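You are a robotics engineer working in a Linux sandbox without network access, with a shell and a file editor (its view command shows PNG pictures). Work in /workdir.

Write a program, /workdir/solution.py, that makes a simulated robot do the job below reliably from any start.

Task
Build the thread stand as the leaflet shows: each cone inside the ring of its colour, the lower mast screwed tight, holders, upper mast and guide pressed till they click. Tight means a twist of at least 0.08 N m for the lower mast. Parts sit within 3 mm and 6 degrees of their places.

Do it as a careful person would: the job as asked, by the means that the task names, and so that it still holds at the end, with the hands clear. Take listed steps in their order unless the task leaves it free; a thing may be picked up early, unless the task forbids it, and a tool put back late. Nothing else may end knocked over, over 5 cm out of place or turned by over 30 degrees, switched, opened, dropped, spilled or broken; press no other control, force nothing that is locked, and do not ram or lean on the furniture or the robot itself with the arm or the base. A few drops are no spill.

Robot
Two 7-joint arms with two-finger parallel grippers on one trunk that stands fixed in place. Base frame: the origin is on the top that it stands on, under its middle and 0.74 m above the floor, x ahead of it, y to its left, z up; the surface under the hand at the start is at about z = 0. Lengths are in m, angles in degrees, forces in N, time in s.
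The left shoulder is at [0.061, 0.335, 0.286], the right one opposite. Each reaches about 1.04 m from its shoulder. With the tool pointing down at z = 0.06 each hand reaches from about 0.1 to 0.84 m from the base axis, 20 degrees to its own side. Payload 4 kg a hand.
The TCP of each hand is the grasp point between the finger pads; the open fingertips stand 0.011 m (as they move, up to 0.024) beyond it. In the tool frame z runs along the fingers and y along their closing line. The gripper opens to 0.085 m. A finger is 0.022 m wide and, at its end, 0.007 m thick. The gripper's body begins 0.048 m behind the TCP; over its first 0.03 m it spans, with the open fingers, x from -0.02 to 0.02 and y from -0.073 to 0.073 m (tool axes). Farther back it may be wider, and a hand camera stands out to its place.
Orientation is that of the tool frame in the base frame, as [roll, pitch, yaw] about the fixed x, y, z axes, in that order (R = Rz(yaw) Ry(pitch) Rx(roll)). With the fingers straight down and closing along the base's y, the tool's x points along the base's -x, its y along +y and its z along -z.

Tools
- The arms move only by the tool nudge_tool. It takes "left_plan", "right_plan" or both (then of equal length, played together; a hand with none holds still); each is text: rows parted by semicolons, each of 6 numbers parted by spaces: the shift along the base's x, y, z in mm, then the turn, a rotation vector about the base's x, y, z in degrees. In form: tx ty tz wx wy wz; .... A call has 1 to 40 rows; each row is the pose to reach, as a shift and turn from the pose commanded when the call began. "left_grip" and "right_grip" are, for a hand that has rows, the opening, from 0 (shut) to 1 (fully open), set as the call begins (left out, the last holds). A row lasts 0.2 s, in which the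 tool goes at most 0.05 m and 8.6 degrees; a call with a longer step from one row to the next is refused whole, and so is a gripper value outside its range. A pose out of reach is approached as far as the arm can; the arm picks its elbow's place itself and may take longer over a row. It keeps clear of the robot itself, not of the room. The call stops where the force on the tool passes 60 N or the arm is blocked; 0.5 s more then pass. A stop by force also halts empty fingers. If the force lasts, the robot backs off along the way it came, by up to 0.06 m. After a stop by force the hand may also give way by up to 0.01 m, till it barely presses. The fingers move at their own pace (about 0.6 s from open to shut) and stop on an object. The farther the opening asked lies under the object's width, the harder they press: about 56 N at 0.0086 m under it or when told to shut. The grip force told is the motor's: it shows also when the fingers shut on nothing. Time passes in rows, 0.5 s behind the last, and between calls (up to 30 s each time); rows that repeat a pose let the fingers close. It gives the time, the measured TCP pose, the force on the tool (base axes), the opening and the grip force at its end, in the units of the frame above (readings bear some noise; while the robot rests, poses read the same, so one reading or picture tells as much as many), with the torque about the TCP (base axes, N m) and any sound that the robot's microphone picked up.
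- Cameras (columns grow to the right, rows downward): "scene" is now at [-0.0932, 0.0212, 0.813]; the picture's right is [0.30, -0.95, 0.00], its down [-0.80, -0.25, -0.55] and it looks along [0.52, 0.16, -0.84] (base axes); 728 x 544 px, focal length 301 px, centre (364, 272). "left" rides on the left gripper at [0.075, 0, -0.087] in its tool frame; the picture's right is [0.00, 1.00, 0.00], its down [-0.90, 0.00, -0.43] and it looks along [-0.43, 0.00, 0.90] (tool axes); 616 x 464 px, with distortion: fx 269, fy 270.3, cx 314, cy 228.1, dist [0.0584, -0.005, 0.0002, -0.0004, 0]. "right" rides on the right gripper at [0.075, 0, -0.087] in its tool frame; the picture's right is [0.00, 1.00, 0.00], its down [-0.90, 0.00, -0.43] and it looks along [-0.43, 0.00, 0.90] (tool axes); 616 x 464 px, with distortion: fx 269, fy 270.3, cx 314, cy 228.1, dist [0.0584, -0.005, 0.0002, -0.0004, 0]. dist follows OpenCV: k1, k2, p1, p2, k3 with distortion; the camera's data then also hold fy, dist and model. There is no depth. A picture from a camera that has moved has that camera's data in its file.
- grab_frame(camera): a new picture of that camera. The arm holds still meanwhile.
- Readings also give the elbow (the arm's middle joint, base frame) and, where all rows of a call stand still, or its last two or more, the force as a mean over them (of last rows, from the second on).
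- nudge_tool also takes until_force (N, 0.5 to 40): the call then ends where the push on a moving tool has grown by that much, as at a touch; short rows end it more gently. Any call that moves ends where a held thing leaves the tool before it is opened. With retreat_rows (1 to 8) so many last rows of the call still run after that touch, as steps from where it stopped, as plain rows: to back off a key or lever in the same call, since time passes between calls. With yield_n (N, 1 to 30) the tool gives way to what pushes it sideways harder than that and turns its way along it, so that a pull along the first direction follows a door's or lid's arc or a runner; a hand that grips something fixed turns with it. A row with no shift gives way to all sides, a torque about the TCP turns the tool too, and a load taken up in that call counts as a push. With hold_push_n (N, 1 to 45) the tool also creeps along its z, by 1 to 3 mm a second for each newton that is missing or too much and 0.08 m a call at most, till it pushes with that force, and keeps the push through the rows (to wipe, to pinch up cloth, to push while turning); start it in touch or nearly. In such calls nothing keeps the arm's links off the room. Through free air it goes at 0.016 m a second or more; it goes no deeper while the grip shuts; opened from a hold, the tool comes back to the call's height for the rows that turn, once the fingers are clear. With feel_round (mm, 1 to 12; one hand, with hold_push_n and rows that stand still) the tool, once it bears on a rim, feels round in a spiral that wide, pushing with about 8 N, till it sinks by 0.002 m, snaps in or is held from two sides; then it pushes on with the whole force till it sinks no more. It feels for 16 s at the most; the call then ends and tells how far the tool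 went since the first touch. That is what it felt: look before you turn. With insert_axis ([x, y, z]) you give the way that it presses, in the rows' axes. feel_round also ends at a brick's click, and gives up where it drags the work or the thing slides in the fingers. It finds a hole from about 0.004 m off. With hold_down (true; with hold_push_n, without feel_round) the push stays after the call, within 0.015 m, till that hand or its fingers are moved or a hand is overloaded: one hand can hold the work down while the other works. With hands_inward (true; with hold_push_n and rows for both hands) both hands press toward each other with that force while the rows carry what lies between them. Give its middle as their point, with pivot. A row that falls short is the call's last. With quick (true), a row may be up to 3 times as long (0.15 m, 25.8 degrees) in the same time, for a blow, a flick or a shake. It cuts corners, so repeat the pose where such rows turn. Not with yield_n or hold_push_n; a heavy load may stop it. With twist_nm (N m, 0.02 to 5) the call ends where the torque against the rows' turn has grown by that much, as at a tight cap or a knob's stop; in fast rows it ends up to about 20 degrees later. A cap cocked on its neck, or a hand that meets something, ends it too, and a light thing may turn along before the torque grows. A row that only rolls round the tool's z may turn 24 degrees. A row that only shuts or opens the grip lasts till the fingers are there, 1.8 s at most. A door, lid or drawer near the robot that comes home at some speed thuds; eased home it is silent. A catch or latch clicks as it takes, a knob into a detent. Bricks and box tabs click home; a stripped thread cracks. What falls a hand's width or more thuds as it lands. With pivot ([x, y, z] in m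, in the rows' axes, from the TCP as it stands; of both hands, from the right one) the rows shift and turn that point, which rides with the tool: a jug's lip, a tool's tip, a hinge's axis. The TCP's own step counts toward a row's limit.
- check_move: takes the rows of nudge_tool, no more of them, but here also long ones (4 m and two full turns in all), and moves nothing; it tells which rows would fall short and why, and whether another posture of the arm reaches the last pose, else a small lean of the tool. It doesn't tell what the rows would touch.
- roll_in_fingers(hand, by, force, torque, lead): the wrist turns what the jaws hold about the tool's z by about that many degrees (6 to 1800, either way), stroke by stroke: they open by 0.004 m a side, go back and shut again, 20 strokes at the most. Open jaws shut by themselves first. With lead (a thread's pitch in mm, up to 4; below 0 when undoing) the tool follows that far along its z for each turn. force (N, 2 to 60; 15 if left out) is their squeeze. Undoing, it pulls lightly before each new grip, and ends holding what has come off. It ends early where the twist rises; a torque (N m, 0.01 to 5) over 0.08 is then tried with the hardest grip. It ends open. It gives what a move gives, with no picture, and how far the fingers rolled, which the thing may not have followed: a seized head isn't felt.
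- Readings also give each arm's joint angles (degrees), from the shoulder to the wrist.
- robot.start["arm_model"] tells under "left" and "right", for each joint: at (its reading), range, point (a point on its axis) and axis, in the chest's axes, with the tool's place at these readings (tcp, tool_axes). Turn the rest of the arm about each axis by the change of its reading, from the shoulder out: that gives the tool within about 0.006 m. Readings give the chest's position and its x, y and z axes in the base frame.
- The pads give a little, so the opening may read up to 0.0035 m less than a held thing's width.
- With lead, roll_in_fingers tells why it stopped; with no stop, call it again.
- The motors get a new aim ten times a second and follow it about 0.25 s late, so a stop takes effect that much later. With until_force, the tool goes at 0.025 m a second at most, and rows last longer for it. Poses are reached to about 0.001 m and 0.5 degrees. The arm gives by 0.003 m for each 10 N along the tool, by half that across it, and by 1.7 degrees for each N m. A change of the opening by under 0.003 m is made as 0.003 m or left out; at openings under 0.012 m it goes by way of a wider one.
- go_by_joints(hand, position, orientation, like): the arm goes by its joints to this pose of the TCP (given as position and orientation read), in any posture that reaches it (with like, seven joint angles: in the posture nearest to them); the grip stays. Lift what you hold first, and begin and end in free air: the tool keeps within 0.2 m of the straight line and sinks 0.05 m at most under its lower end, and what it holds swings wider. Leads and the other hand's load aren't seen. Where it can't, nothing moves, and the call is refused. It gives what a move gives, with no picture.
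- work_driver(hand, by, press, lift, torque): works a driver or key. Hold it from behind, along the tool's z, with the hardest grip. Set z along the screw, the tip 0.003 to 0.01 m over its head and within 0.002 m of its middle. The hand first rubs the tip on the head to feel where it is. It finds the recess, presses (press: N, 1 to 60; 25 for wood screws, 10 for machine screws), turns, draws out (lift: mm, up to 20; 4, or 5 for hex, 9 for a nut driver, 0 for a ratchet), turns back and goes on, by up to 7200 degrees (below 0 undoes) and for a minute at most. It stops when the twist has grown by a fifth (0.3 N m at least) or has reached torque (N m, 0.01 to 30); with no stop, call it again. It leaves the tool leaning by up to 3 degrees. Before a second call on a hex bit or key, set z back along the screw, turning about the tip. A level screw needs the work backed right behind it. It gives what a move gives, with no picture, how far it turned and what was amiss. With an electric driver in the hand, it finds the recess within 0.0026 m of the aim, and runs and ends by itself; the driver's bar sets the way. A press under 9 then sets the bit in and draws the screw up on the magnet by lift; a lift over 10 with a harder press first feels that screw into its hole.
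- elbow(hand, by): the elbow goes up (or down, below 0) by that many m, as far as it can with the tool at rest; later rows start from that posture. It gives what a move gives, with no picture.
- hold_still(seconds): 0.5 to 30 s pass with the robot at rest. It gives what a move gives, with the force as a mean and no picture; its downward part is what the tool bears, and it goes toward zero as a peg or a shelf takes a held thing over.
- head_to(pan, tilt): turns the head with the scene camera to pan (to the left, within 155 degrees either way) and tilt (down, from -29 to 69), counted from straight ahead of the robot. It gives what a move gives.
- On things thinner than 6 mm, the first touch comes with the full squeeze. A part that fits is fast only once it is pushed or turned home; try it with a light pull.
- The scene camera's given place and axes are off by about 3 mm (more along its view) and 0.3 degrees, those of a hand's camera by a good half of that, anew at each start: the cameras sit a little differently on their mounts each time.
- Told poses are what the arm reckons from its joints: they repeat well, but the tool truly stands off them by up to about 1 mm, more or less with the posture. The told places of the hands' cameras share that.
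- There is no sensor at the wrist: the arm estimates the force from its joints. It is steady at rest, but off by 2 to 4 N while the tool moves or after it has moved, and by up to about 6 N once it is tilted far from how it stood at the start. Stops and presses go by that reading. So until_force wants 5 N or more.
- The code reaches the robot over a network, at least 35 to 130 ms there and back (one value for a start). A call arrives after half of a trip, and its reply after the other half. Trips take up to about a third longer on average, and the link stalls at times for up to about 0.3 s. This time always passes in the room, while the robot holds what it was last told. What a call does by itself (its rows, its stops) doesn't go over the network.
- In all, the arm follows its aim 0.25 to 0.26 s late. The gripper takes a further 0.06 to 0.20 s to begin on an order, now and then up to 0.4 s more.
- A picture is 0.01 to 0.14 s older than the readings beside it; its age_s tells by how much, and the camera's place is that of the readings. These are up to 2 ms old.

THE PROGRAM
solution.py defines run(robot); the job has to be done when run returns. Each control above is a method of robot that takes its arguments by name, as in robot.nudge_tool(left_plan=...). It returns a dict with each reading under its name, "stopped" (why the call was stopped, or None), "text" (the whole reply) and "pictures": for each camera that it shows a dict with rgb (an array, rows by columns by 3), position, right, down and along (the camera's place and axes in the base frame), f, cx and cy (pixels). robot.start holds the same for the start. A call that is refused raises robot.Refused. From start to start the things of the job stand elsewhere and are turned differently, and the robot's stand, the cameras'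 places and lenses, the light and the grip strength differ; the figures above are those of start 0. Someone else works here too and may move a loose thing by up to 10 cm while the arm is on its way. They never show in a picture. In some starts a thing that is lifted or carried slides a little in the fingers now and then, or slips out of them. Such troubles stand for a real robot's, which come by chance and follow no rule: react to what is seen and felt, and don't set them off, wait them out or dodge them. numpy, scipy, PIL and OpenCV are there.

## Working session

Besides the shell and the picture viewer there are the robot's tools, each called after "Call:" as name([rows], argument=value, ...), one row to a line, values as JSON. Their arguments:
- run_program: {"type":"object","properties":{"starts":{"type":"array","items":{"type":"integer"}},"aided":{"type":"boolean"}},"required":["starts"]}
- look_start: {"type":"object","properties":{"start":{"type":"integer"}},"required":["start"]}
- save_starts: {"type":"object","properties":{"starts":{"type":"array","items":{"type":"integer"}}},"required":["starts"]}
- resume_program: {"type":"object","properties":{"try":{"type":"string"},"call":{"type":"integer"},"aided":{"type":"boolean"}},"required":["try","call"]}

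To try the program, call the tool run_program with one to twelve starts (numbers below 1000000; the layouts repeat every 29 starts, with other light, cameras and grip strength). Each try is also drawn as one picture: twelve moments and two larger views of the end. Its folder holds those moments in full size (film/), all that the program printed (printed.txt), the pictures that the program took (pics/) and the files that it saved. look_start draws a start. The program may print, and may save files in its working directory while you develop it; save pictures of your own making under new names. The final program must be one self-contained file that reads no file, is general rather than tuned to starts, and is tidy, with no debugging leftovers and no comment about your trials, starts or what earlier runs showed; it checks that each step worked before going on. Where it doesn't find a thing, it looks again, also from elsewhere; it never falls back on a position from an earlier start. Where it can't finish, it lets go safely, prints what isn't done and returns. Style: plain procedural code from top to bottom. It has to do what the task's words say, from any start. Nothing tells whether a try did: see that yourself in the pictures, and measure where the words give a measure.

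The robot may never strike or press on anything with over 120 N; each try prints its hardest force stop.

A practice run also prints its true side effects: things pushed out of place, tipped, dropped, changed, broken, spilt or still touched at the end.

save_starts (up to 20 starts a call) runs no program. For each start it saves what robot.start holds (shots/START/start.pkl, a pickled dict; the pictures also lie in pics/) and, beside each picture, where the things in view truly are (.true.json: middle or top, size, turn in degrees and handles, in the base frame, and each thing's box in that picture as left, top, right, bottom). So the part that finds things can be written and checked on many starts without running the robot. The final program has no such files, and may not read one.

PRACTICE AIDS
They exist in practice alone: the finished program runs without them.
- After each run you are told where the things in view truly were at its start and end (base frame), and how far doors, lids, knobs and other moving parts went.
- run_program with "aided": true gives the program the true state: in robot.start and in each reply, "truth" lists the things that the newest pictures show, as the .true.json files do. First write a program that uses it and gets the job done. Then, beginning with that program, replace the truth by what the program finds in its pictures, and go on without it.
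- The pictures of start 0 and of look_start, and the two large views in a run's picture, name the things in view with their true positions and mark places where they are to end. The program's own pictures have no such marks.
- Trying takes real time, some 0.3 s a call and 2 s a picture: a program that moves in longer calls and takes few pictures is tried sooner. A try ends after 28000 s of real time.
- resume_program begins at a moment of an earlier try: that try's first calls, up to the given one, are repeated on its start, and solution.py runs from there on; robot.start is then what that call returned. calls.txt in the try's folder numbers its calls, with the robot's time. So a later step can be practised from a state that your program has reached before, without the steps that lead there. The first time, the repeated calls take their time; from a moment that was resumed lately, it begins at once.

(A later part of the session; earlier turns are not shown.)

```bash
cd /workdir && cat src/g_job.py
```

```text
# ---------------------------------------------------------------- taking and carrying

# How far under a part's width the jaws are sent.
SQUEEZE = {"cup": 0.004, "holder": 0.01, "cone": 0.006, "lower": 0.01, "upper": 0.01, "guide": 0.01}


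def as_turned(hand, q):
    """The pose with its yaw counted from the hand's present one."""
    return np.r_[q[:3], pose_of(hand)[3] + wrap(q[3] - pose_of(hand)[3]), q[4:]]


def approach(hand, poses, way_of, width=None, skip=(), load=None):
    """Travels to the outer end of the way of the best pose that can be got to; returns that pose, or None."""
    for q in [*poses[:3], *poses[3::3]]:
        if travel(hand, way_of(q)[-1], width, skip, load, then=[q]):
            return as_turned(hand, q)
        S["shunned"].append((hand, q))
    return None


def regrip_pose(thing, was, q):
    """The grip q, planned for the thing as it was thought to be, on the thing as now known."""
    if upright(thing) or tilt_of(thing) > 150:
        yaws = q[3] + wrap(np.concatenate(grip_yaws(thing)) - q[3])
        return grip_poses(thing, [yaws[abs(yaws - q[3]).argmin()] if thing["kind"] in ("holder", "guide") else q[3]], q[4])[0]
    station = (q[:3] + pad_reach(was, q[4]) * frame(q)[:, 2] - was["foot"]) @ was["axis"]
    yaw = q[3] + wrap(bearing(thing["axis"]) - bearing(was["axis"]))
    return grip_poses(thing, [yaw], q[4], station - grip_of(thing)[0], q[5])[0]


def held_thing(p, axes):
    """The held thing as it stands with the tool at p."""
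    held = S["held"]
    axis = axes @ held["axis"]
    return {**held["thing"], "foot": p + axes @ held["foot"], "axis": axis, "yaw": yaw_of(axis, axes @ held["mark"])}


def check_hold(hand):
    held = S["held"]
    if opening(hand) < held["width"] - SQUEEZE[held["kind"]] + 0.0015:
        raise Trouble("the %s is not between the fingers" % held["kind"])


def see_hold(view):
    """Finds whether the held thing has slid down in the fingers."""
    (p, axes), down = view["tool"], freedoms_of((-UP, 0.001))
    expected = held_thing(p, axes)
    slid = refine(slide(expected, [view], down, np.arange(-2.0, 16)[:, None]), [view], down)
    if edge_match(slid, view)[0] > max(edge_match(expected, view)[0] + 0.15, 0.3) and expected["foot"][2] - slid["foot"][2] > 0.002:
        S["held"]["foot"] = axes.T @ (slid["foot"] - p) * [1, 0, 1]


def take(hand, thing, poses):
    """Grips a thing, and lifts it unless it is threaded on its seat. False if another grip is called for."""
    width = grip_of(thing)[2]
    use(hand, thing["foot"])
    q = approach(hand, poses, lambda q: way_out(q, thing), width + PLAY)
    if q is None:
        return False
    views, was, planned = [snap(hand)], dict(thing), q
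    check_unmoved(views + [snap("scene")], skip=[thing])
    if not locate(thing, views, 0.008):
        raise Trouble("the %s is no longer where it was" % thing["kind"])
    for other in S["things"]:
        if other is not thing and other["kind"] != "base" and "entry" not in other and np.linalg.norm(other["foot"] - q[:3]) < 0.13:
            locate(other, views, 0.004)
    q = regrip_pose(thing, was, planned)
    if slack(hand, way_out(q, thing), width + PLAY, itself(thing)).min() < -0.0015:
        S["shunned"].append((hand, planned))
        return False
    reply = follow(hand, way_out(q, thing)[[4, 2]], step=0.012)
    if not reply["stopped"]:
        views.append(snap(hand))
        if not locate(thing, views, 0.003):
            follow(hand, way_out(q, thing)[[4]], step=0.012)
            raise Trouble("the %s is no longer where it was" % thing["kind"])
        q = regrip_pose(thing, was, planned)
        reply = follow(hand, way_out(q, thing)[[2, 0]], step=0.004, until_force=8)
    if reply["stopped"] and pose_of(hand)[2] > q[2] + 0.002:
        follow(hand, way_out(q, thing)[[2, 4]], step=0.012)
        S["shunned"].append((hand, q))
        raise Trouble("the fingers met something beside the %s" % thing["kind"])
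    set_opening(hand, width - SQUEEZE[thing["kind"]])
    S["held"] = {**in_hand(thing, *measured(hand)), "hand": hand, "thing": thing}
    if abs(opening(hand) - width) > 0.0065 or opening(hand) < width - SQUEEZE[thing["kind"]] + 0.0015:
        let_go(hand, way_out(q, thing)[[2, 4]])
        S["shunned"].append((hand, q))
        raise Trouble("the fingers did not shut on the %s as they should" % thing["kind"])
    if not thing.get("threaded"):
        follow(hand, way_out(q, thing)[[2, 4]], step=0.012)
        thing.pop("on", None)
        thing.pop("place", None)
        check_hold(hand)
        see_hold(snap(hand))
    return True


def let_go(hand, way):
    """Takes the load off the arm, opens the fingers and withdraws them along this way."""
    if abs(S["reading"][hand + "_force"][2]) > 5:
        follow(hand, [pose_of(hand)], step=0.004)
    set_opening(hand, max(opening(hand), S["held"]["width"]) + PLAY)
    S["held"] = None
    follow(hand, [as_turned(hand, q) for q in way], step=0.012)


def carry(hand, goal):
    """Brings the held thing over the goal; returns the pose that would put it there."""
    held = S["held"]
    poses = placings(hand, held, goal, [held["thing"]])[0]
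    q = approach(hand, poses, lambda q: way_off(q, goal), None, [held["thing"]], load_balls(held))
    check_hold(hand)
    if q is None:
        raise Trouble("the %s hand finds no way to carry the %s" % (hand, held["kind"]))
    return q


def aim_at(hand, goal, q):
    """The pose nearest to q that brings the held thing, as it now lies in the fingers, to the goal."""
    poses = set_poses(S["held"], goal, [q[3]])
    return as_turned(hand, poses[abs(wrap(poses[:, 3] - q[3])).argmin()])


def spot_is_bare(view, goal):
    """Whether the table is bare where the held thing is to stand, as far as that thing lets it be seen."""
    probes = middle_of(goal) * [1, 1, 0] + lattice(*[np.linspace(-0.03, 0.03, 7)] * 2, [0.0])
    sight = probes[:, None] + np.linspace(0, 1, 50)[:, None] * (view["position"] - probes)[:, None]
    rods = [rod for thing in S["things"] if thing is not S["held"]["thing"] for rod in rods_of(thing)]
    at = pixels(view, probes[rod_gap(sight, rods + rods_of(held_thing(*view["tool"]))).min(1) > 0.005]).T
    ground = view["open"] * (1 - view["class"]["table"] - view["class"]["mat"])
    return at.size == 0 or (sample(ground, *at) > 0.6).sum() < 8


def shun_spot(point):
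    S["ground"][tuple(slice(max(n - 4, 0), n + 5) for n in ((point - GRID_LOW) / CELL).astype(int)[:2])] = 0


def set_down(hand, goal):
    """Stands or lays the held thing on the table."""
    thing = S["held"]["thing"]
    q = carry(hand, goal)
    view = snap(hand)
    see_hold(view)
    if not spot_is_bare(view, goal):
        shun_spot(goal["foot"])
        raise Trouble("something is where the %s was to go" % thing["kind"])
    q = aim_at(hand, goal, q)
    follow(hand, [*way_off(q, goal)[[4, 2]], raised(q, 0.014)], step=0.012)
    borne = follow(hand, [raised(q, -0.014)], step=0.002, until_force=6)["stopped"]
    check_hold(hand)
    if not borne:
        follow(hand, way_off(q, goal)[[2, 4]], step=0.012)
        shun_spot(goal["foot"])
        raise Trouble("nothing bears the %s where it was to go" % thing["kind"])
    placed = held_thing(*measured(hand))
    thing.update(foot=np.r_[placed["foot"][:2], goal["foot"][2]], axis=goal["axis"], yaw=placed["yaw"], askew=False)
    let_go(hand, way_off(pose_of(hand), goal)[[2, 4]])
    if not locate(thing, [snap(hand)]) and upright(thing) and abs(q[4]) < 20:
        raise Trouble("the %s does not stand where it was put" % thing["kind"])


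def put_away(hand):
    """Frees the hand by setting its load on a bare spot."""
    held, here = S["held"], measured(hand)[0]
    thing = held["thing"]
    spots = sorted(free_spots(thing, room_for(thing))[:10], key=lambda spot: np.linalg.norm(spot - here))
    goals = [stood_up(thing, spot) for spot in spots]
    if thing["kind"] in LYING_SLOPE:
        goals += [laid_down(thing, spot, direction) for spot in free_spots(thing, 0.06) for direction in range(0, 360, 45)]
    for goal in goals:
        if len(placings(hand, held, goal, [thing])[0]):
            return set_down(hand, goal)
    raise Trouble("there is no room to put the %s down" % thing["kind"])


# ---------------------------------------------------------------- fitting parts to the stand

CLICKING = ("holder", "upper", "guide")


def sink(hand, q):
    """Lowers the hand toward q till it bears; returns how far above q it then stands."""
    follow(hand, [raised(q, -0.004)], step=0.003, until_force=8)
    return pose_of(hand)[2] - q[2]


def thread_on(hand, kind, k):
    """Lowers the held part onto its spindle or peg; returns the pose that has it at its seat."""
    seat = seat_for(kind, k)
    q = carry(hand, seat)
    for _ in range(4):
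        view = snap(hand)
        see_hold(view)
        if not locate_stand(view, [held_thing(*view["tool"])]):
            raise Trouble("the base is no longer where it was")
        was, seat = seat, seat_for(kind, k)
        q = aim_at(hand, seat, q)
        room = slack(hand, way_off(q, seat), S["held"]["width"], [S["held"]["thing"], *seat["on"]]).min()
        if np.linalg.norm(seat["foot"] - was["foot"]) > 0.01 or room < -0.003:
            q = carry(hand, seat)
            continue
        if abs(q[4]) > (5 if kind == "lower" else 16):
            break
        follow(hand, [way_off(q, seat)[-1], raised(q, seat["entry"] + 0.014)], step=0.008)
        above = sink(hand, q)
        check_hold(hand)
        if seat["entry"] - 0.004 < above < seat["entry"] + 0.005 or kind == "cone" and above > 0.004:
            stay(hand, hold_push_n=10, feel_round=4, insert_axis=[0, 0, -1])
            S["aim"][hand] = measured(hand)
            q[:2] = pose_of(hand)[:2]
            above = sink(hand, q)
            check_hold(hand)
        if above < (0.01 if kind == "cone" else seat["entry"] - 0.004):
            return np.r_[pose_of(hand)[:2], q[2:]]
        follow(hand, [way_off(q, seat)[-1]], step=0.008)
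        check_hold(hand)
    raise Trouble("the %s does not go onto its seat" % kind)


def press(hand, q, clicks):
    """Presses down on the part that has its seat at q, harder and harder till it clicks."""
    follow(hand, [raised(q, -0.005)], step=0.003, until_force=35)
    aim, last = np.r_[q[:2], S["aim"][hand][0][2], q[3:]], False
    while not last and aim[2] > q[2] - 0.04 and S["reading"][hand + "_force"][2] < 53:
        last = S["sounds"].count("snap") >= clicks
        aim = raised(aim, -np.clip((56 - S["reading"][hand + "_force"][2]) / 3300, 0.001, 0.002 if last else 0.004))
        last |= bool(nudge(hand, [aim] * 3)["stopped"])
    return S["sounds"].count("snap") >= clicks


def screw_tight(hand):
    """Turns the lower mast in till the twist rises to well over what counts as tight."""
    S["held"] = None
    for _ in range(8):
        reply = command("roll_in_fingers", hand, by=480, force=25, torque=0.15, lead=1.25)
        if "twist" in str(reply["stopped"]):
            return
    raise Trouble("the lower mast does not get tight")


def fit(hand, k):
    """Fits the held part to the stand and checks that it sits; if it does not, it counts as loose again."""
    thing = S["held"]["thing"]
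    kind, S["sounds"], clicked = thing["kind"], "", False
    if thing.get("threaded"):
        q = raised(pose_of(hand), SEAT[kind][0] - thing["foot"][2])
    else:
        q = thread_on(hand, kind, k)
    if kind == "lower":
        screw_tight(hand)
        set_opening(hand, GRIP[kind][2] + PLAY)
        follow(hand, [raised(pose_of(hand), 0.06)], step=0.012)
    else:
        if kind in CLICKING:
            clicked = press(hand, q, 1 + (kind == "guide" and ("upper", 0) in S["unclicked"]))
        let_go(hand, [raised(pose_of(hand), 0.06)])
    S["things"] = [other for other in S["things"] if other is not thing]
    view = snap(hand)
    locate_stand(view, [seat_of(S["base"], kind, k)])
    part = part_on_seat(sort_of(kind, k), k, [view])
    if part["likeness"] < 0.2:
        raise Trouble("the %s is not to be seen on its seat" % kind)
    if clicked:
        S["unclicked"] = [step for step in S["unclicked"] if step[0] == "holder" or kind != "guide"]
        count_built(kind, k)
    elif is_home(part) and (kind not in CLICKING or thing.get("threaded")):
        S["unclicked"] += [(kind, k)] * (kind in CLICKING)
        count_built(kind, k)
    elif thing.get("threaded"):
        raise Trouble("the %s does not go home" % kind)
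    else:
        S["things"].append(part)


def count_built(kind, k):
    S["built"].append((kind, k))
    S["things"].append(seat_of(S["base"], kind, k))


# ---------------------------------------------------------------- the job

STEPS = (("lower", 1), ("cup", 3), ("holder", 3), ("cone", 3), ("upper", 1), ("guide", 1))
# For one part: how many moves, and how many of them gone wrong, before it is given up.
MOST_MOVES, MOST_TROUBLES = 30, 7


def left_to_do():
    return [(kind, k) for kind, count in STEPS for k in range(count) if (kind, k) not in S["built"]]


def plan_next():
    """The best next move among the parts of the leaflet's present step: (thing, place, hand, poses, goal)."""
    kind = left_to_do()[0][0]
    pairs = [(thing, k) for step, k in left_to_do() for thing in S["things"]
             if step == kind and "entry" not in thing and same_sort(thing, sort_of(kind, k))]
    if not pairs:
        raise Trouble("no %s is to be seen" % kind)
    for thing, k in pairs:
        for hand, _, poses, _ in grips(thing, FIT_LEANS[:1], itself(thing))[:1] if thing.get("threaded") else ():
            return thing, thing["place"], hand, poses, seat_for(kind, thing["place"])
    moves = [(direct_move(thing, seat_for(kind, k)), thing, k) for thing, k in pairs]
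    moves = sorted([move for move in moves if move[0]], key=lambda move: -move[0][0])
    if moves and moves[0][0][0] > 0.003:
        return moves[0][1], moves[0][2], *moves[0][0][1:]
    thing, k = moves[0][1:] if moves else pairs[0]
    move = next_move(thing, seat_for(kind, k))
    if not move or move[0] < 0.002:
        clearing = clearing_move(thing)
        if clearing and (not move or clearing[1][0] > move[0] + 0.001):
            return clearing[0], k, *clearing[1][1:]
    if not move and not thing.get("looked round"):
        thing["looked round"] = True
        map_room(look_round(middle_of(thing), 0.2, 6) + look_closely([thing]), anew=False)
        return plan_next()
    if not move:
        raise Trouble("no grip leaves room to move the %s" % kind)
    return thing, k, *move[1:]


def take_stock():
    """Looks at everything afresh, and counts as fitted what needs no more than to sit where it does."""
    survey(left_to_do())
    for part in [thing for thing in S["things"] if "on" in thing and not thing["threaded"] and is_home(thing)]:
        S["things"] = [other for other in S["things"] if other is not part]
        count_built(part["kind"], part["place"])


def make_next_move():
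    thing, k, hand, poses, goal = plan_next()
    if not take(hand, thing, poses):
        return
    if "entry" in goal:
        fit(hand, k)
    else:
        set_down(hand, goal)


def free_hands():
    """After a mishap, puts down what is held, or opens the fingers that have lost it."""
    for _ in range(3):
        if not S["held"]:
            return
        hand = S["held"]["hand"]
        try:
            check_hold(hand)
        except Trouble:
            S["held"] = None
            return
        try:
            put_away(hand)
        except Trouble as trouble:
            print("Trouble:", trouble)


def run(robot):
    cv2.setNumThreads(1)
    S.clear()
    S.update({"robot": robot, "reading": dict(robot.start), "parked": dict.fromkeys(HANDS, False), "things": [], "built": [],
              "held": None, "sounds": "", "shunned": [], "leaflets": [], "stood": [], "unclicked": [], "table colour": {},
              "mount": {camera: np.zeros(6) for camera in (*HANDS, "scene")}})
    S["aim"] = {hand: measured(hand) for hand in HANDS}
    S["room"] = np.broadcast_to(GRID_LOW[2] + CELL * np.arange(GRID_SHAPE[2]) - TALLEST, GRID_SHAPE).copy()
    read_arm_model(robot.start)
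    moves, troubles, surveyed = [], [], False
    while left_to_do() and moves.count(len(S["built"])) < MOST_MOVES and troubles.count(len(S["built"])) < MOST_TROUBLES:
        moves.append(len(S["built"]))
        try:
            if surveyed:
                make_next_move()
            else:
                take_stock()
                surveyed = True
        except (Trouble, robot.Refused) as trouble:
            print("Trouble:", trouble)
            troubles.append(len(S["built"]))
            surveyed = False
            free_hands()
    for hand in HANDS:
        try:
            park(hand)
        except (Trouble, robot.Refused) as trouble:
            print("Trouble:", trouble)
    if S["unclicked"]:
        print("Pressed down, but no click was heard:", S["unclicked"])
    print("Not done: %s" % left_to_do() if left_to_do() else "The stand is built.")
```

```bash
cd /workdir && cat t_plan.py t_route.py && (timeout 550 python3 t_plan.py 0 1 2 4 6 7 8 11 > tmp/pl1.txt 2>&1 & timeout 550 python3 t_plan.py 16 18 20 21 22 24 27 > tmp/pl2.txt 2>&1; wait); cat tmp/pl1.txt tmp/pl2.txt | cut -c1-260
```

```text
exec(open('dev.py').read())
def load_world(n):
    reset(n);S.update(pickle.load(open('tmp/world_%d.pkl'%n,'rb')));S["base"]=S["things"][0];S["stood"]=[t["foot"] for t in S["things"]+S["leaflets"]]
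def look_round(*a): print('   (look round)',end='');return []
def look_closely(*a): return []
def map_room(*a,**k): pass
def sim(n):
    load_world(n);out=[]
    for _ in range(30):
        if not left_to_do(): break
        t0=time.time()
        try: thing,k,hand,poses,goal=plan_next()
        except Trouble as e:
            out.append('FAIL %s %.0fs'%(e,time.time()-t0));kind,k=left_to_do()[0];S['built'].append((kind,k))
            if 'no grip' in str(e):
                th=[t for t in S['things'] if same_sort(t,sort_of(kind,k)) and 'entry' not in t][0];S['things']=[t for t in S['things'] if t is not th]
            S['things'].append(seat_of(S['base'],kind,k));continue
        q=poses[0];held=in_hand(thing,q[:3],frame(q));pl,w=placings(hand,held,goal,[thing])
        g=rated(hand,way_out(poses[:1],thing),held['width'],[thing],load_balls(held))[1][0]
        dt=time.time()-t0
        if 'entry' not in goal or abs(q[4])>5 or min(g,w[0])<0.004: out.append('%s%s %s %+d%s>%+d %.0f/%.0f%s'%(thing['kind'],'' if 'entry' in goal else '~' if upright(goal) else '_',hand[0],q[4],'t%d'%q[5] if q[5] else '',pl[0,4],g*1000,w[0]*1000,' %.0fs'%dt if dt>4 else ''))
        if 'entry' in goal:
            S['things']=[t for t in S['things'] if t is not thing]+[seat_of(S['base'],thing['kind'],k)];S['built'].append((thing['kind'],k))
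        else: thing.update(foot=goal['foot'],axis=goal['axis'],yaw=bearing(frame(pl[0])@held['mark']))
    print(n,'; '.join(out),flush=True)
if __name__=='__main__':
    for n in sys.argv[1:]: sim(int(n))
from dev import *
def put(hand,q):
    S['reading'][hand+'_position']=q[:3];S['reading'][hand+'_orientation']=Rotation.from_matrix(frame(q)).as_euler('xyz',degrees=True)
    e,w,r,sp=posture(hand,q);S['reading'][hand+'_elbow']=e;S['reading'][hand+'_joint angles']=[0]*6+[r*S['arm'][hand]['roll sign']]
def load(run,w,start):
    reset(start);W=pickle.load(open(f'runs/{run}/world{w}.pkl','rb'));W['room']=W['room'].astype(np.float32);S.update(W);S['base']=S['things'][0];S['stood']=[t['foot'] for t in S['things']+S['leaflets']]
    for h in HANDS: put(h,parking_pose(h))
def case(run,w,start,hi,goalxy,lying):
    load(run,w,start);H=pickle.load(open(f'runs/{run}/holds.pkl','rb'))[hi];held=H['held'];hand=held['hand']
    thing=[t for t in S['things'] if t['kind']==held['kind']][0];held['thing']=thing
    p,axes=H['tool'];S['reading'][hand+'_position']=p;S['reading'][hand+'_orientation']=Rotation.from_matrix(axes).as_euler('xyz',degrees=True);put(hand,pose_of(hand))
    return hand,held,thing
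if __name__=='__main__':
    for run,w,start,hi,xy,lying in [('014_start0',1,0,0,(0.431,0.400),1),('016_start8',2,8,0,(0.44,0.53),0)]:
        hand,held,thing=case(run,w,start,hi,xy,lying)
        here=pose_of(hand);L=load_balls(held)
        print(run,hand,here,'roll',posture(hand,here)[2:],'slack',slack(hand,here,0.015,[thing],L,True))
        goals=[l for l in lying_places(thing) if np.linalg.norm(l['foot'][:2]-xy)<0.002] if lying else [{**thing,'foot':np.r_[xy,0],'axis':UP}]
        for goal in goals:
            poses=placings(hand,held,goal,[thing])[0]
            for q in poses[:2]:
                g=way_off(q,goal)[-1];print(' goal',g,posture(hand,g)[2:],slack(hand,g,0.015,[thing],L,True))
                res=[(path_slack(hand,pts,0.015,[thing],L),pts) for pts in routes(hand,here,g)]
                best=max(res,key=lambda r:r[0]);print('  best',best[0],len(res),sum(r[0]==-1 for r in res))
                path=subdivide(best[1],0.02,10);room=slack(hand,path,0.015,[thing],L,True);print((room*1000).round());print(posture(hand,path)[3].round())
0 lower_ l +0>-1 6/7; lower~ l +35>-57 7/7; holder~ l -20>-20 7/7; guide~ l +40>+40 7/7
1 lower~ r +35>-58 6/6; holder~ l -20>-20 7/7
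2 lower_ r +30t-8>+28 6/6; lower~ l -35t-8>+57 6/7
4 cone~ r +20>+20 7/7 4s; lower~ r +45t8>-48 6/7
6 cone~ r +10>+10 7/7 6s; upper~ r +30>+30 6/7 6s; lower~ r +45t-8>-46 6/6; cup~ r +30>+30 3/7 5s; cone~ r +20>+20 7/7
7 lower_ r +0t-15>+0 6/7 6s; lower~ r +27>-65 6/6
8 lower~ r +35>-57 6/7; FAIL no upper is to be seen 0s
11 lower~ r +27t-8>-65 6/6; holder~ r +40>+40 5/7
16 lower~ l -35>+56 7/7; cup~ r +30>+30 7/7; FAIL no holder is to be seen 0s; cone l -9>-9 7/7
18 lower_ r +20>+19 7/6; lower~ r +35>-57 6/6; cup~ l +20>+20 7/7; cone~ r +40>+40 7/7; FAIL no cone is to be seen 0s
20 lower~ l +45t-8>-44 6/7; cone l +9>+9 7/7; cone~ l +40>+40 5/7; guide~ l -20>-20 7/7
21 lower_ l +10>+8 6/7; lower~ l +27>-65 7/6; guide~ l -20>-20 7/7
22 lower~ r +35>-57 6/6; cone~ l +40>+40 7/7; guide~ l -20>-20 7/7
24 lower_ r +0>-2 7/7; lower~ r -35>+57 6/7; cup~ l +30>+30 7/7; cup l +9>+9 7/6; cone~ l +40>+40 7/7
27 upper~ r +40>+40 6/7 6s; lower~ r +35>-53 6/6; cup~ r +30>+30 7/7
```

Call:
run_program(starts=[22,23,24,25,26], aided=true)

```text
start 22: the program ran to its end; ended at 1127 s after 485 calls; force stops 0; side effects: none; picture: runs/022_start22/film.png
truly, at the start (base frame, m): thread stand base middle [0.397, 0.194, 0.034], turned -180.0 degrees; cone cup middle [0.566, 0.232, 0.006], turned -177.0 degrees; red thread cone middle [0.008, 0.169, 0.051], turned -160.0 degrees; cone cup middle [0.587, 0.085, 0.006], turned -172.0 degrees; blue thread cone middle [0.219, 0.216, 0.05], turned 43.0 degrees; cone cup middle [0.722, 0.185, 0.006], turned 82.0 degrees; yellow thread cone middle [0.09, 0.224, 0.05], turned 2.0 degrees; cone holder middle [0.667, 0.084, 0.02], turned -77.0 degrees; cone holder middle [0.683, 0.014, 0.02], turned 68.0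 degrees; cone holder middle [0.511, 0.425, 0.02], turned -156.0 degrees; lower mast middle [0.338, 0.066, 0.01], turned -71.0 degrees; upper mast middle [0.188, 0.065, 0.055], turned -159.0 degrees; thread guide middle [0.843, 0.155, 0.011], turned -171.0 degrees; thread stand leaflet middle [0.286, -0.103, 0.133], turned 178.0 degrees; peg block middle [0.214, 0.075, 0.011], turned -159.0 degrees; new comb middle [0.405, -0.324, 0.016], turned 0.0 degrees
truly, at the end (base frame, m): thread stand base middle [0.4, 0.267, 0.034], turned -180.0 degrees; cone cup middle [0.452, 0.237, 0.022], turned -157.0 degrees; red thread cone middle [0.008, 0.169, 0.051], turned -160.0 degrees; cone cup middle [0.348, 0.237, 0.022], turned -153.0 degrees; blue thread cone middle [0.348, 0.238, 0.07], turned 34.0 degrees; cone cup middle [0.4, 0.327, 0.022], turned 32.0 degrees; yellow thread cone middle [0.09, 0.224, 0.05], turned 2.0 degrees; cone holder middle [0.4, 0.327, 0.04], turned -68.0 degrees; cone holder middle [0.452, 0.237, 0.04], turned -179.0 degrees; lower mast middle [0.4, 0.267, 0.066], turned 9.0 degrees; upper mast middle [0.188, 0.065, 0.055], turned -159.0 degrees; thread guide middle [0.843, 0.155, 0.011], turned -171.0 degrees; motor middle [-0.115, -0.31, 0.018], turned 0.0 degrees; receiver middle [-0.058, -0.305, 0.009], turned 0.0 degrees
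567 Trouble: the cone is no longer where it was
662 Trouble: the cone is no longer where it was
751 Trouble: the cone is no longer where it was
841 Trouble: the cone is no longer where it was
932 Trouble: the cone is no longer where it was
1023 Trouble: the cone is no longer where it was
1114 Trouble: the cone is no longer where it was
1127 Not done: [('cone', 0), ('cone', 2), ('upper', 0), ('guide', 0)]

start 23: the program ran to its end; ended at 717 s after 356 calls; force stops 0; side effects: none; picture: runs/022_start23/film.png
truly, at the start (base frame, m): thread stand base middle [0.322, -0.054, 0.034], turned -92.0 degrees; cone cup middle [0.276, 0.212, 0.006], turned 174.0 degrees; red thread cone middle [0.193, -0.418, 0.05], turned 67.0 degrees; cone cup middle [0.155, 0.267, 0.006], turned 107.0 degrees; blue thread cone middle [0.286, -0.397, 0.05], turned -102.0 degrees; cone cup middle [0.422, 0.187, 0.006], turned -134.0 degrees; yellow thread cone middle [0.254, -0.286, 0.05], turned 168.0 degrees; cone holder middle [0.166, 0.18, 0.02], turned -123.0 degrees; cone holder middle [0.288, 0.282, 0.02], turned 82.0 degrees; cone holder middle [0.16, 0.068, 0.02], turned 126.0 degrees; lower mast middle [0.143, -0.224, 0.01], turned -161.0 degrees; upper mast middle [0.401, -0.294, 0.055], turned -68.0 degrees; thread guide middle [0.301, 0.419, 0.011], turned 141.0 degrees; music box leaflet middle [0.586, 0.315, 0.133], turned 90.0 degrees; thread stand leaflet middle [0.562, -0.194, 0.133], turned -85.0 degrees; peg block middle [0.39, -0.268, 0.011], turned -68.0 degrees
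truly, at the end (base frame, m): thread stand base middle [0.323, -0.055, 0.034], turned -91.0 degrees; cone cup middle [0.263, -0.054, 0.022], turned 133.0 degrees; red thread cone middle [0.264, -0.054, 0.07], turned -4.0 degrees; cone cup middle [0.354, -0.004, 0.022], turned 118.0 degrees; blue thread cone middle [0.353, -0.108, 0.07], turned -1.0 degrees; cone cup middle [0.352, -0.108, 0.022], turned -105.0 degrees; yellow thread cone middle [0.355, -0.005, 0.07], turned 158.0 degrees; cone holder middle [0.352, -0.108, 0.04], turned 150.0 degrees; lower mast middle [0.323, -0.055, 0.066], turned -10.0 degrees; upper mast middle [0.323, -0.055, 0.144], turned -27.0 degrees; thread guide middle [0.33, -0.068, 0.187], turned 28.0 degrees; small yellow t-shirt middle [0.176, -0.69, 0.034], its own corners (two of the hem, then the upper outer ends) [[0.08, -0.725, 0.007], [0.17, -0.731, 0.003], [0.245, -0.761, 0.002], [0.143, -0.595, 0.002]], the middle of its top edge [0.277, -0.653, 0.01], 23% lying open
717 The stand is built.

start 24: the program ran to its end; ended at 1130 s after 768 calls; force stops 0; side effects: none; picture: runs/022_start24/film.png
truly, at the start (base frame, m): thread stand base middle [0.3, 0.45, 0.034], turned -90.0 degrees; cone cup middle [0.088, 0.485, 0.006], turned -98.0 degrees; red thread cone middle [0.274, 0.234, 0.05], turned 98.0 degrees; cone cup middle [0.326, 0.637, 0.006], turned 104.0 degrees; blue thread cone middle [0.1, 0.219, 0.05], turned -28.0 degrees; cone cup middle [0.415, 0.638, 0.006], turned -8.0 degrees; yellow thread cone middle [0.171, 0.09, 0.05], turned -74.0 degrees; cone holder middle [0.177, 0.656, 0.02], turned -174.0 degrees; cone holder middle [0.364, 0.752, 0.02], turned -74.0 degrees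; cone holder middle [0.328, 0.849, 0.02], turned 123.0 degrees; lower mast middle [0.404, 0.209, 0.01], turned 131.0 degrees; upper mast middle [0.343, 0.194, 0.055], turned -92.0 degrees; thread guide middle [0.172, 0.886, 0.011], turned 55.0 degrees; main shaft middle [0.628, -0.02, 0.06], turned 90.0 degrees; peg block middle [0.344, 0.222, 0.011], turned -92.0 degrees; upper rotor middle [0.565, -0.125, 0.007], turned 90.0 degrees
truly, at the end (base frame, m): thread stand base middle [0.3, 0.45, 0.034], turned -90.0 degrees; cone cup middle [0.4, 0.609, 0.006], turned -18.0 degrees; red thread cone middle [0.274, 0.234, 0.05], turned 98.0 degrees; cone cup middle [0.33, 0.502, 0.022], turned 83.0 degrees; blue thread cone middle [0.1, 0.219, 0.05], turned -28.0 degrees; cone cup middle [0.33, 0.397, 0.022], turned -77.0 degrees; yellow thread cone middle [0.171, 0.09, 0.05], turned -74.0 degrees; cone holder middle [0.177, 0.656, 0.02], turned -174.0 degrees; cone holder middle [0.364, 0.752, 0.02], turned -74.0 degrees; lower mast middle [0.3, 0.45, 0.066], turned -19.0 degrees; upper mast middle [0.343, 0.194, 0.055], turned -92.0 degrees; thread guide middle [0.172, 0.886, 0.011], turned 55.0 degrees
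1130 Not done: [('cup', 0), ('holder', 0), ('holder', 1), ('holder', 2), ('cone', 0), ('cone', 1), ('cone', 2), ('upper', 0), ('guide', 0)]

start 25: the program ran to its end; ended at 1387 s after 690 calls; force stops 0; side effects: none; picture: runs/022_start25/film.png
truly, at the start (base frame, m): thread stand base middle [0.426, 0.265, 0.034], turned 150.0 degrees; cone cup middle [0.346, 0.545, 0.006], turned 50.0 degrees; red thread cone middle [0.328, -0.037, 0.05], turned 157.0 degrees; cone cup middle [0.463, 0.623, 0.006], turned 46.0 degrees; blue thread cone middle [0.181, 0.355, 0.05], turned -109.0 degrees; cone cup middle [0.521, 0.486, 0.006], turned 133.0 degrees; yellow thread cone middle [0.146, 0.065, 0.05], turned -141.0 degrees; cone holder middle [0.583, 0.393, 0.02], turned 154.0 degrees; cone holder middle [0.768, 0.455, 0.02], turned 17.0 degrees; cone holder middle [0.644, 0.315, 0.02], turned -143.0 degrees; lower mast middle [0.253, -0.089, 0.01], turned 86.0 degrees; upper mast middle [0.267, 0.074, 0.055], turned -114.0 degrees; thread guide middle [0.721, 0.587, 0.011], turned -7.0 degrees; thread stand leaflet middle [0.564, -0.04, 0.133], turned -138.0 degrees; peg block middle [0.278, 0.1, 0.011], turned -114.0 degrees; main shaft middle [0.289, -0.317, 0.06], turned 45.0 degrees
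truly, at the end (base frame, m): thread stand base middle [0.425, 0.265, 0.034], turned 151.0 degrees; cone cup middle [0.365, 0.264, 0.022], turned -20.0 degrees; red thread cone middle [0.455, 0.317, 0.07], turned -145.0 degrees; cone cup middle [0.455, 0.213, 0.022], turned -13.0 degrees; blue thread cone middle [0.365, 0.263, 0.07], turned -69.0 degrees; cone cup middle [0.455, 0.316, 0.022], turned 143.0 degrees; yellow thread cone middle [0.456, 0.214, 0.07], turned -132.0 degrees; cone holder middle [0.456, 0.213, 0.04], turned -29.0 degrees; lower mast middle [0.425, 0.265, 0.066], turned -151.0 degrees; upper mast middle [0.425, 0.265, 0.144], turned -74.0 degrees; thread guide middle [0.41, 0.265, 0.187], turned -90.0 degrees; flybar middle [0.112, -0.496, 0.009], turned 45.0 degrees; building stand middle [0.166, -0.576, 0.01], turned 45.0 degrees
162 Trouble: the cone is no longer where it was
842 Trouble: no grip leaves room to move the upper
1018 Trouble: no grip leaves room to move the upper
1196 Trouble: no grip leaves room to move the upper
1387 The stand is built.

start 26: the program ran to its end; ended at 754 s after 367 calls; force stops 0; side effects: none; picture: runs/022_start26/film.png
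truly, at the start (base frame, m): thread stand base middle [0.345, 0.126, 0.034], turned 178.0 degrees; cone cup middle [0.528, 0.075, 0.006], turned -175.0 degrees; red thread cone middle [0.006, 0.124, 0.05], turned 43.0 degrees; cone cup middle [0.659, 0.067, 0.006], turned 35.0 degrees; blue thread cone middle [0.12, 0.107, 0.05], turned 123.0 degrees; cone cup middle [0.657, 0.269, 0.006], turned 4.0 degrees; yellow thread cone middle [0.219, 0.286, 0.05], turned 22.0 degrees; cone holder middle [0.537, 0.176, 0.02], turned 80.0 degrees; cone holder middle [0.645, 0.146, 0.02], turned 83.0 degrees; cone holder middle [0.536, -0.026, 0.02], turned -153.0 degrees; lower mast middle [0.296, -0.002, 0.01], turned 38.0 degrees; upper mast middle [0.132, 0.009, 0.055], turned -173.0 degrees; thread guide middle [0.815, 0.034, 0.011], turned 59.0 degrees; thread stand leaflet middle [0.264, -0.154, 0.133], turned 178.0 degrees; peg block middle [0.16, 0.013, 0.011], turned -173.0 degrees; music box leaflet middle [0.715, -0.186, 0.133], turned 0.0 degrees
truly, at the end (base frame, m): thread stand base middle [0.345, 0.126, 0.034], turned 178.0 degrees; cone cup middle [0.292, 0.099, 0.022], turned -165.0 degrees; red thread cone middle [0.347, 0.185, 0.07], turned 33.0 degrees; cone cup middle [0.395, 0.095, 0.022], turned 15.0 degrees; blue thread cone middle [0.292, 0.099, 0.07], turned 103.0 degrees; cone cup middle [0.347, 0.186, 0.022], turned -46.0 degrees; yellow thread cone middle [0.395, 0.094, 0.07], turned -48.0 degrees; cone holder middle [0.396, 0.094, 0.04], turned 61.0 degrees; lower mast middle [0.345, 0.126, 0.066], turned -175.0 degrees; upper mast middle [0.345, 0.126, 0.144], turned -153.0 degrees; thread guide middle [0.358, 0.119, 0.187], turned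 59.0 degrees; receiver middle [-0.108, -0.355, 0.009], turned 0.0 degrees; motor middle [-0.165, -0.36, 0.018], turned 0.0 degrees
754 The stand is built.
```

```bash
cd /workdir && grep -v "locate\|  hold\|  stand\|  sink" runs/022_start22/log.txt | cut -c1-220 | tail -50; grep -n "locate cone" runs/022_start22/log.txt | tail -12
```

```text
 102 #50   close looks [('lower', 0.53, '[293 47 12]')] 4
 102 #50 SURVEY cpu 26 MB 482 13 of 13 leaflets 2 [('holder', 0.53, '[512 425 -0]', ''), ('cone', 0.52, '[90 224 0]', ''), ('lower', 0.54, '[293 46 12]', 'lying')]
 102 #50 PLAN lower 0 right [344 67 28](22 27 0) [510 320 0] 
 137 #62   WRIST right True [5.7, 80.1, -61.2, 82.7, -31.5, 7.2, 110.1] [510 265 100](90 -66 -0)
 146 #68 PLAN lower 0 left [511 321 84](0 0 0) seat 
 186 #91    * roll_in_fingers None  480.0
 220 #92    * roll_in_fingers None  480.0
 265 #93    * roll_in_fingers the twist at the wrist rose to the torque asked for  442.0
 310 #96   SEATED lower 0 0.62 h1.0 t0 True truth e[0.6 -0.2 -0.3]
 310 #96 PLAN cup 1 right [589 84 21](40 0 0) seat 
 352 #118   SEATED cup 1 0.73 h-0.1 t0 True truth e[0.2 0.2 0.3]
 352 #118 PLAN cup 2 left [567 232 21](350 0 0) seat 
 395 #140   SEATED cup 2 0.75 h0.7 t0 True truth e[0.4 -0.8 0.4]
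 395 #140 PLAN cup 0 left [723 184 21](350 0 0) seat 
 420 #158   SEATED cup 0 0.73 h1.0 t0 True truth e[0.6 -0.5 0.7]
 420 #158 PLAN holder 1 left [668 83 39](282 0 0) seat 
 443 #174    * nudge_tool None snap 
 446 #175   press -0.0 snap F15
 451 #179   SEATED holder 1 0.53 h4.4 t0 True truth e[0.9 -0.0 0.3] y20
 451 #179 PLAN holder 2 left [512 425 39](20 0 0) seat 
 474 #196    * nudge_tool None snap 
 476 #197   press -0.1 snap F24
 480 #201   SEATED holder 2 0.48 h4.6 t0 False truth e[0.7 -0.7 0.3] y29
 480 #201 PLAN holder 0 left [684 13 39](67 0 0) seat 
 511 #222    * nudge_tool None snap 
 514 #223   press 0.2 snap F24
 518 #227   SEATED holder 0 0.45 h2.3 t0 True truth e[0.2 -0.6 0.4] y-22 tilt 0/1
 518 #227 PLAN cone 1 right [217 216 92](70 0 0) seat 
 561 #250   SEATED cone 1 0.73 h-0.8 t0 True truth e[0.3 -0.6 0.5]
 561 #250 PLAN cone 0 right [11 170 91](180 -9 0) seat 
 567 #254 PRINT Trouble: the cone is no longer where it was
 632 #284 SURVEY cpu 11 MB 482 5 of 5 leaflets 3 []
 632 #284 PLAN cone 0 right [10 170 91](180 -9 0) seat 
 662 #292 PRINT Trouble: the cone is no longer where it was
 722 #322 SURVEY cpu 11 MB 482 5 of 5 leaflets 2 []
 722 #322 PLAN cone 0 right [10 170 91](180 -9 0) seat 
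 751 #330 PRINT Trouble: the cone is no longer where it was
 811 #360 SURVEY cpu 11 MB 482 5 of 5 leaflets 2 []
 811 #360 PLAN cone 0 right [10 170 91](180 -9 0) seat 
 841 #368 PRINT Trouble: the cone is no longer where it was
 903 #398 SURVEY cpu 10 MB 482 5 of 5 leaflets 2 []
 903 #398 PLAN cone 0 right [10 170 91](180 -9 0) seat 
 932 #406 PRINT Trouble: the cone is no longer where it was
 994 #436 SURVEY cpu 10 MB 482 5 of 5 leaflets 3 []
 994 #436 PLAN cone 0 right [10 170 91](180 -9 0) seat 
1023 #444 PRINT Trouble: the cone is no longer where it was
1085 #474 SURVEY cpu 10 MB 482 5 of 5 leaflets 3 []
1085 #474 PLAN cone 0 right [10 171 91](180 -9 0) seat 
1114 #482 PRINT Trouble: the cone is no longer where it was
1127 #485 PRINT Not done: [('cone', 0), ('cone', 2), ('upper', 0), ('guide', 0)]
85: 539 #235   locate cone True 0.83 d[2.3 -0.5 -0.0] e[0.6 -0.6 -0.3]
86: 542 #237   locate cone True 0.82 d[-0.2 -0.3 -0.0] e[0.5 -0.8 -0.4]
```

```bash
cd /workdir && cut -c1-200 runs/022_start24/log.txt | sed -n '1,75p'
```

```text
  52 #31   SEATED lower 0 0.07 h-3.0 t0 True truth e[-103.8 241.1 55.4] tilt 0/93
 156 #117   close looks [('lower', 0.54, '[373 172 12]'), ('holder', 0.45, '[328 850 -0]'), ('guide', 0.45, '[160 895 -0]'), ('upper', 0.42, '[345 195 12]'), ('spot', 0, '[368 753 20]'), ('spot', 0, '
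 156 #117 SURVEY cpu 155 MB 861 13 of 13 leaflets 2 [('lower', 0.58, '[372 172 13]', 'lying')]
 156 #117 PLAN lower 0 right [405 210 26](49 0 0) [281 50 12]lying cpu 4
 208 #125   locate lower True 0.43 d[0.4 -1.1 0.2] e[1.0 -0.9 0.4] tilt 93/93
 210 #127   locate lower True 0.41 d[0.2 0.2 0.5] e[1.1 -0.7 0.9] tilt 93/93
 216 #131   hold 0.28 w14.7 F46 d[0.0 0.0] 0.0 e[0.4 0.4 1.3] tilt 93/93
 218 #134   hold 0.24 w14.7 F46 d[0.0 0.0] 0.0 e[0.7 -0.6 1.1] tilt 92/93
 226 #139   locate lower True 0.59 d[-1.8 -0.4 0.5] e[-1.2 -0.8 0.1] tilt 93/93
 226 #139 PLAN lower 0 right [336 50 28](181 -35 0) [330 50 0] 
 233 #145   locate lower True 0.60 d[1.9 4.2 0.1] e[0.7 3.1 0.3] tilt 93/93
 235 #147   locate lower True 0.53 d[0.1 -0.5 1.0] e[0.8 2.8 1.2] tilt 93/93
 240 #151   hold 0.26 w14.7 F53 d[0.0 0.0] 0.0 e[1.4 -0.3 1.2] tilt 92/93
 250 #155   hold 0.29 w14.7 F54 d[0.0 0.0] 0.0 e[-0.0 -2.0 0.6] tilt 0/1
 258 #160   locate lower True 0.58 d[-2.1 0.3 0.1] e[-2.7 -0.6 -0.6]
 258 #160 PLAN lower 0 left [328 50 84](310 0 0) seat 
 279 #168   locate lower True 0.63 d[2.8 0.7 0.0] e[0.1 0.1 -0.6]
 281 #170   locate lower True 0.60 d[-0.1 -0.1 0.0] e[-0.0 0.0 -0.6]
 286 #174   hold 0.61 w14.7 F48 d[0.0 0.0] 0.0 e[0.4 -0.6 0.1]
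 291 #177   hold 0.32 w14.7 F48 d[0.0 0.0] 0.0 e[0.2 0.7 -0.2]
 291 #177   stand True 0.97 d[0.3 -0.3] 0.0 e[0.5 -0.2] y0
 295 #179   sink 5.0 off [-0.1 0.5] lean 0.2
 295 #180    * roll_in_fingers None  480.0
 331 #181    * roll_in_fingers None  480.0
 366 #182    * roll_in_fingers None  480.0
 410 #183    * roll_in_fingers the twist at the wrist rose to the torque asked for  2.0
 424 #186   stand True 0.98 d[-0.7 0.2] -0.1 e[-0.2 -0.1] y0
 424 #186   SEATED lower 0 0.59 h-0.0 t0 True truth e[-0.2 -0.1 -0.5]
 424 #186 PLAN cup 2 left [327 637 21](40 0 0) seat 
 435 #193   locate cup True 0.79 d[-0.0 -0.5 0.1] e[0.8 -0.6 0.1]
 437 #195   locate cup True 0.75 d[0.0 -0.1 0.2] e[0.8 -0.7 0.3]
 443 #199   hold 0.53 w57.9 F23 d[0.0 0.0] 0.0 e[0.2 -0.2 0.2]
 444 #202   hold 0.48 w57.9 F24 d[0.0 0.0] 0.0 e[0.3 0.5 0.8]
 444 #202   stand True 0.93 d[0.6 -0.4] 0.1 e[0.4 -0.5] y0
 451 #204   sink 0.0 off [0.1 0.7] lean -0.1
 454 #207   stand True 0.93 d[-0.3 0.2] -0.0 e[0.1 -0.3] y0
 454 #207   SEATED cup 2 0.62 h0.6 t0 True truth e[0.1 -0.3 0.2]
 454 #207 PLAN cup 1 left [415 638 21](50 0 0) seat 
 456 #211   locate cup True 0.78 d[0.0 0.2 0.1] e[-0.0 0.1 0.2]
 458 #213   locate cup True 0.73 d[0.1 -0.0 0.2] e[0.1 0.1 0.4]
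 464 #217   hold 0.64 w57.0 F20 d[0.0 0.0] 0.0 e[0.3 0.3 0.5]
 467 #220   hold 0.48 w57.0 F20 d[0.0 0.0] 0.0 e[0.0 -0.3 0.6]
 467 #220   stand True 0.92 d[-0.3 -0.4] 0.0 e[-0.1 -0.6] y0
 473 #222   sink 0.1 off [-0.1 -0.1] lean -0.1
 476 #225   stand True 0.93 d[-0.1 0.3] -0.0 e[-0.2 -0.4] y0
 476 #225   SEATED cup 1 0.70 h0.9 t0 True truth e[-0.2 0.7 0.3]
 476 #225 PLAN cup 0 left [90 490 24](80 30 0) [400 610 0] cpu 3
 484 #229   locate cup True 0.64 d[-0.3 -0.1 0.0] e[0.3 -0.0 0.0]
 486 #231   locate cup True 0.62 d[-0.1 -0.2 0.1] e[0.2 -0.2 0.2]
 491 #235   hold 0.57 w57.9 F23 d[0.0 0.0] 0.0 e[-0.1 0.3 0.1]
 494 #238   hold 0.63 w57.9 F24 d[0.0 0.0] 0.0 e[-0.6 -0.2 0.3] tilt 0/1
 502 #243   locate cup True 0.67 d[0.2 0.2 0.0] e[0.1 0.3 0.0]
 502 #243 PLAN cup 0 left [401 610 21](40 0 0) [400 610 0] cpu 4
 510 #247   locate cup True 0.77 d[0.6 -0.4 0.1] e[0.7 -0.1 0.1]
 512 #249   locate cup True 0.75 d[-0.0 0.0 0.2] e[0.6 -0.1 0.4]
 517 #253   hold 0.57 w57.9 F25 d[0.0 0.0] 0.0 e[0.5 -0.0 0.8]
 518 #256   hold 0.51 w57.9 F24 d[0.0 0.0] 0.0 e[-0.2 0.7 0.3]
 526 #261   locate cup True 0.78 d[0.2 -0.6 0.1] e[0.8 -0.1 0.1]
 526 #261 PLAN cup 0 left [401 610 21](40 0 0) [400 610 0] cpu 4
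 531 #265   locate cup True 0.76 d[-0.0 0.1 0.1] e[0.8 -0.0 0.2]
 533 #267   locate cup True 0.74 d[0.1 -0.2 0.2] e[0.9 -0.2 0.4]
 539 #271   hold 0.55 w57.9 F25 d[0.0 0.0] 0.0 e[0.7 0.4 0.6]
 540 #274   hold 0.45 w57.9 F23 d[0.0 0.0] 0.0 e[-0.3 0.5 0.6]
 548 #279   locate cup True 0.78 d[0.1 -0.7 0.1] e[0.7 0.1 0.1]
 548 #279 PLAN cup 0 left [401 609 21](40 0 0) [400 610 0] cpu 4
 553 #283   locate cup True 0.77 d[0.0 0.1 0.1] e[0.7 0.2 0.2]
 554 #285   locate cup True 0.75 d[-0.1 -0.2 0.3] e[0.6 -0.0 0.4]
 560 #289   hold 0.55 w57.9 F24 d[0.0 0.0] 0.0 e[0.3 0.2 0.6]
 561 #292   hold 0.55 w57.9 F24 d[0.0 0.0] 0.0 e[0.1 0.0 0.8]
 569 #297   locate cup True 0.77 d[0.3 -0.2 0.1] e[0.5 0.4 0.1]
 569 #297 PLAN cup 0 left [401 609 21](40 0 0) [400 610 0] cpu 4
 574 #301   locate cup True 0.79 d[-0.1 0.0 0.1] e[0.4 0.4 0.2]
 575 #303   locate cup True 0.75 d[0.1 -0.0 0.2] e[0.5 0.4 0.4]
 581 #307   hold 0.36 w57.9 F25 d[0.0 0.0] 0.0 e[-0.1 0.9 0.1]
 582 #310   hold 0.50 w57.9 F24 d[0.0 0.0] 0.0 e[-0.2 0.2 0.4]
```

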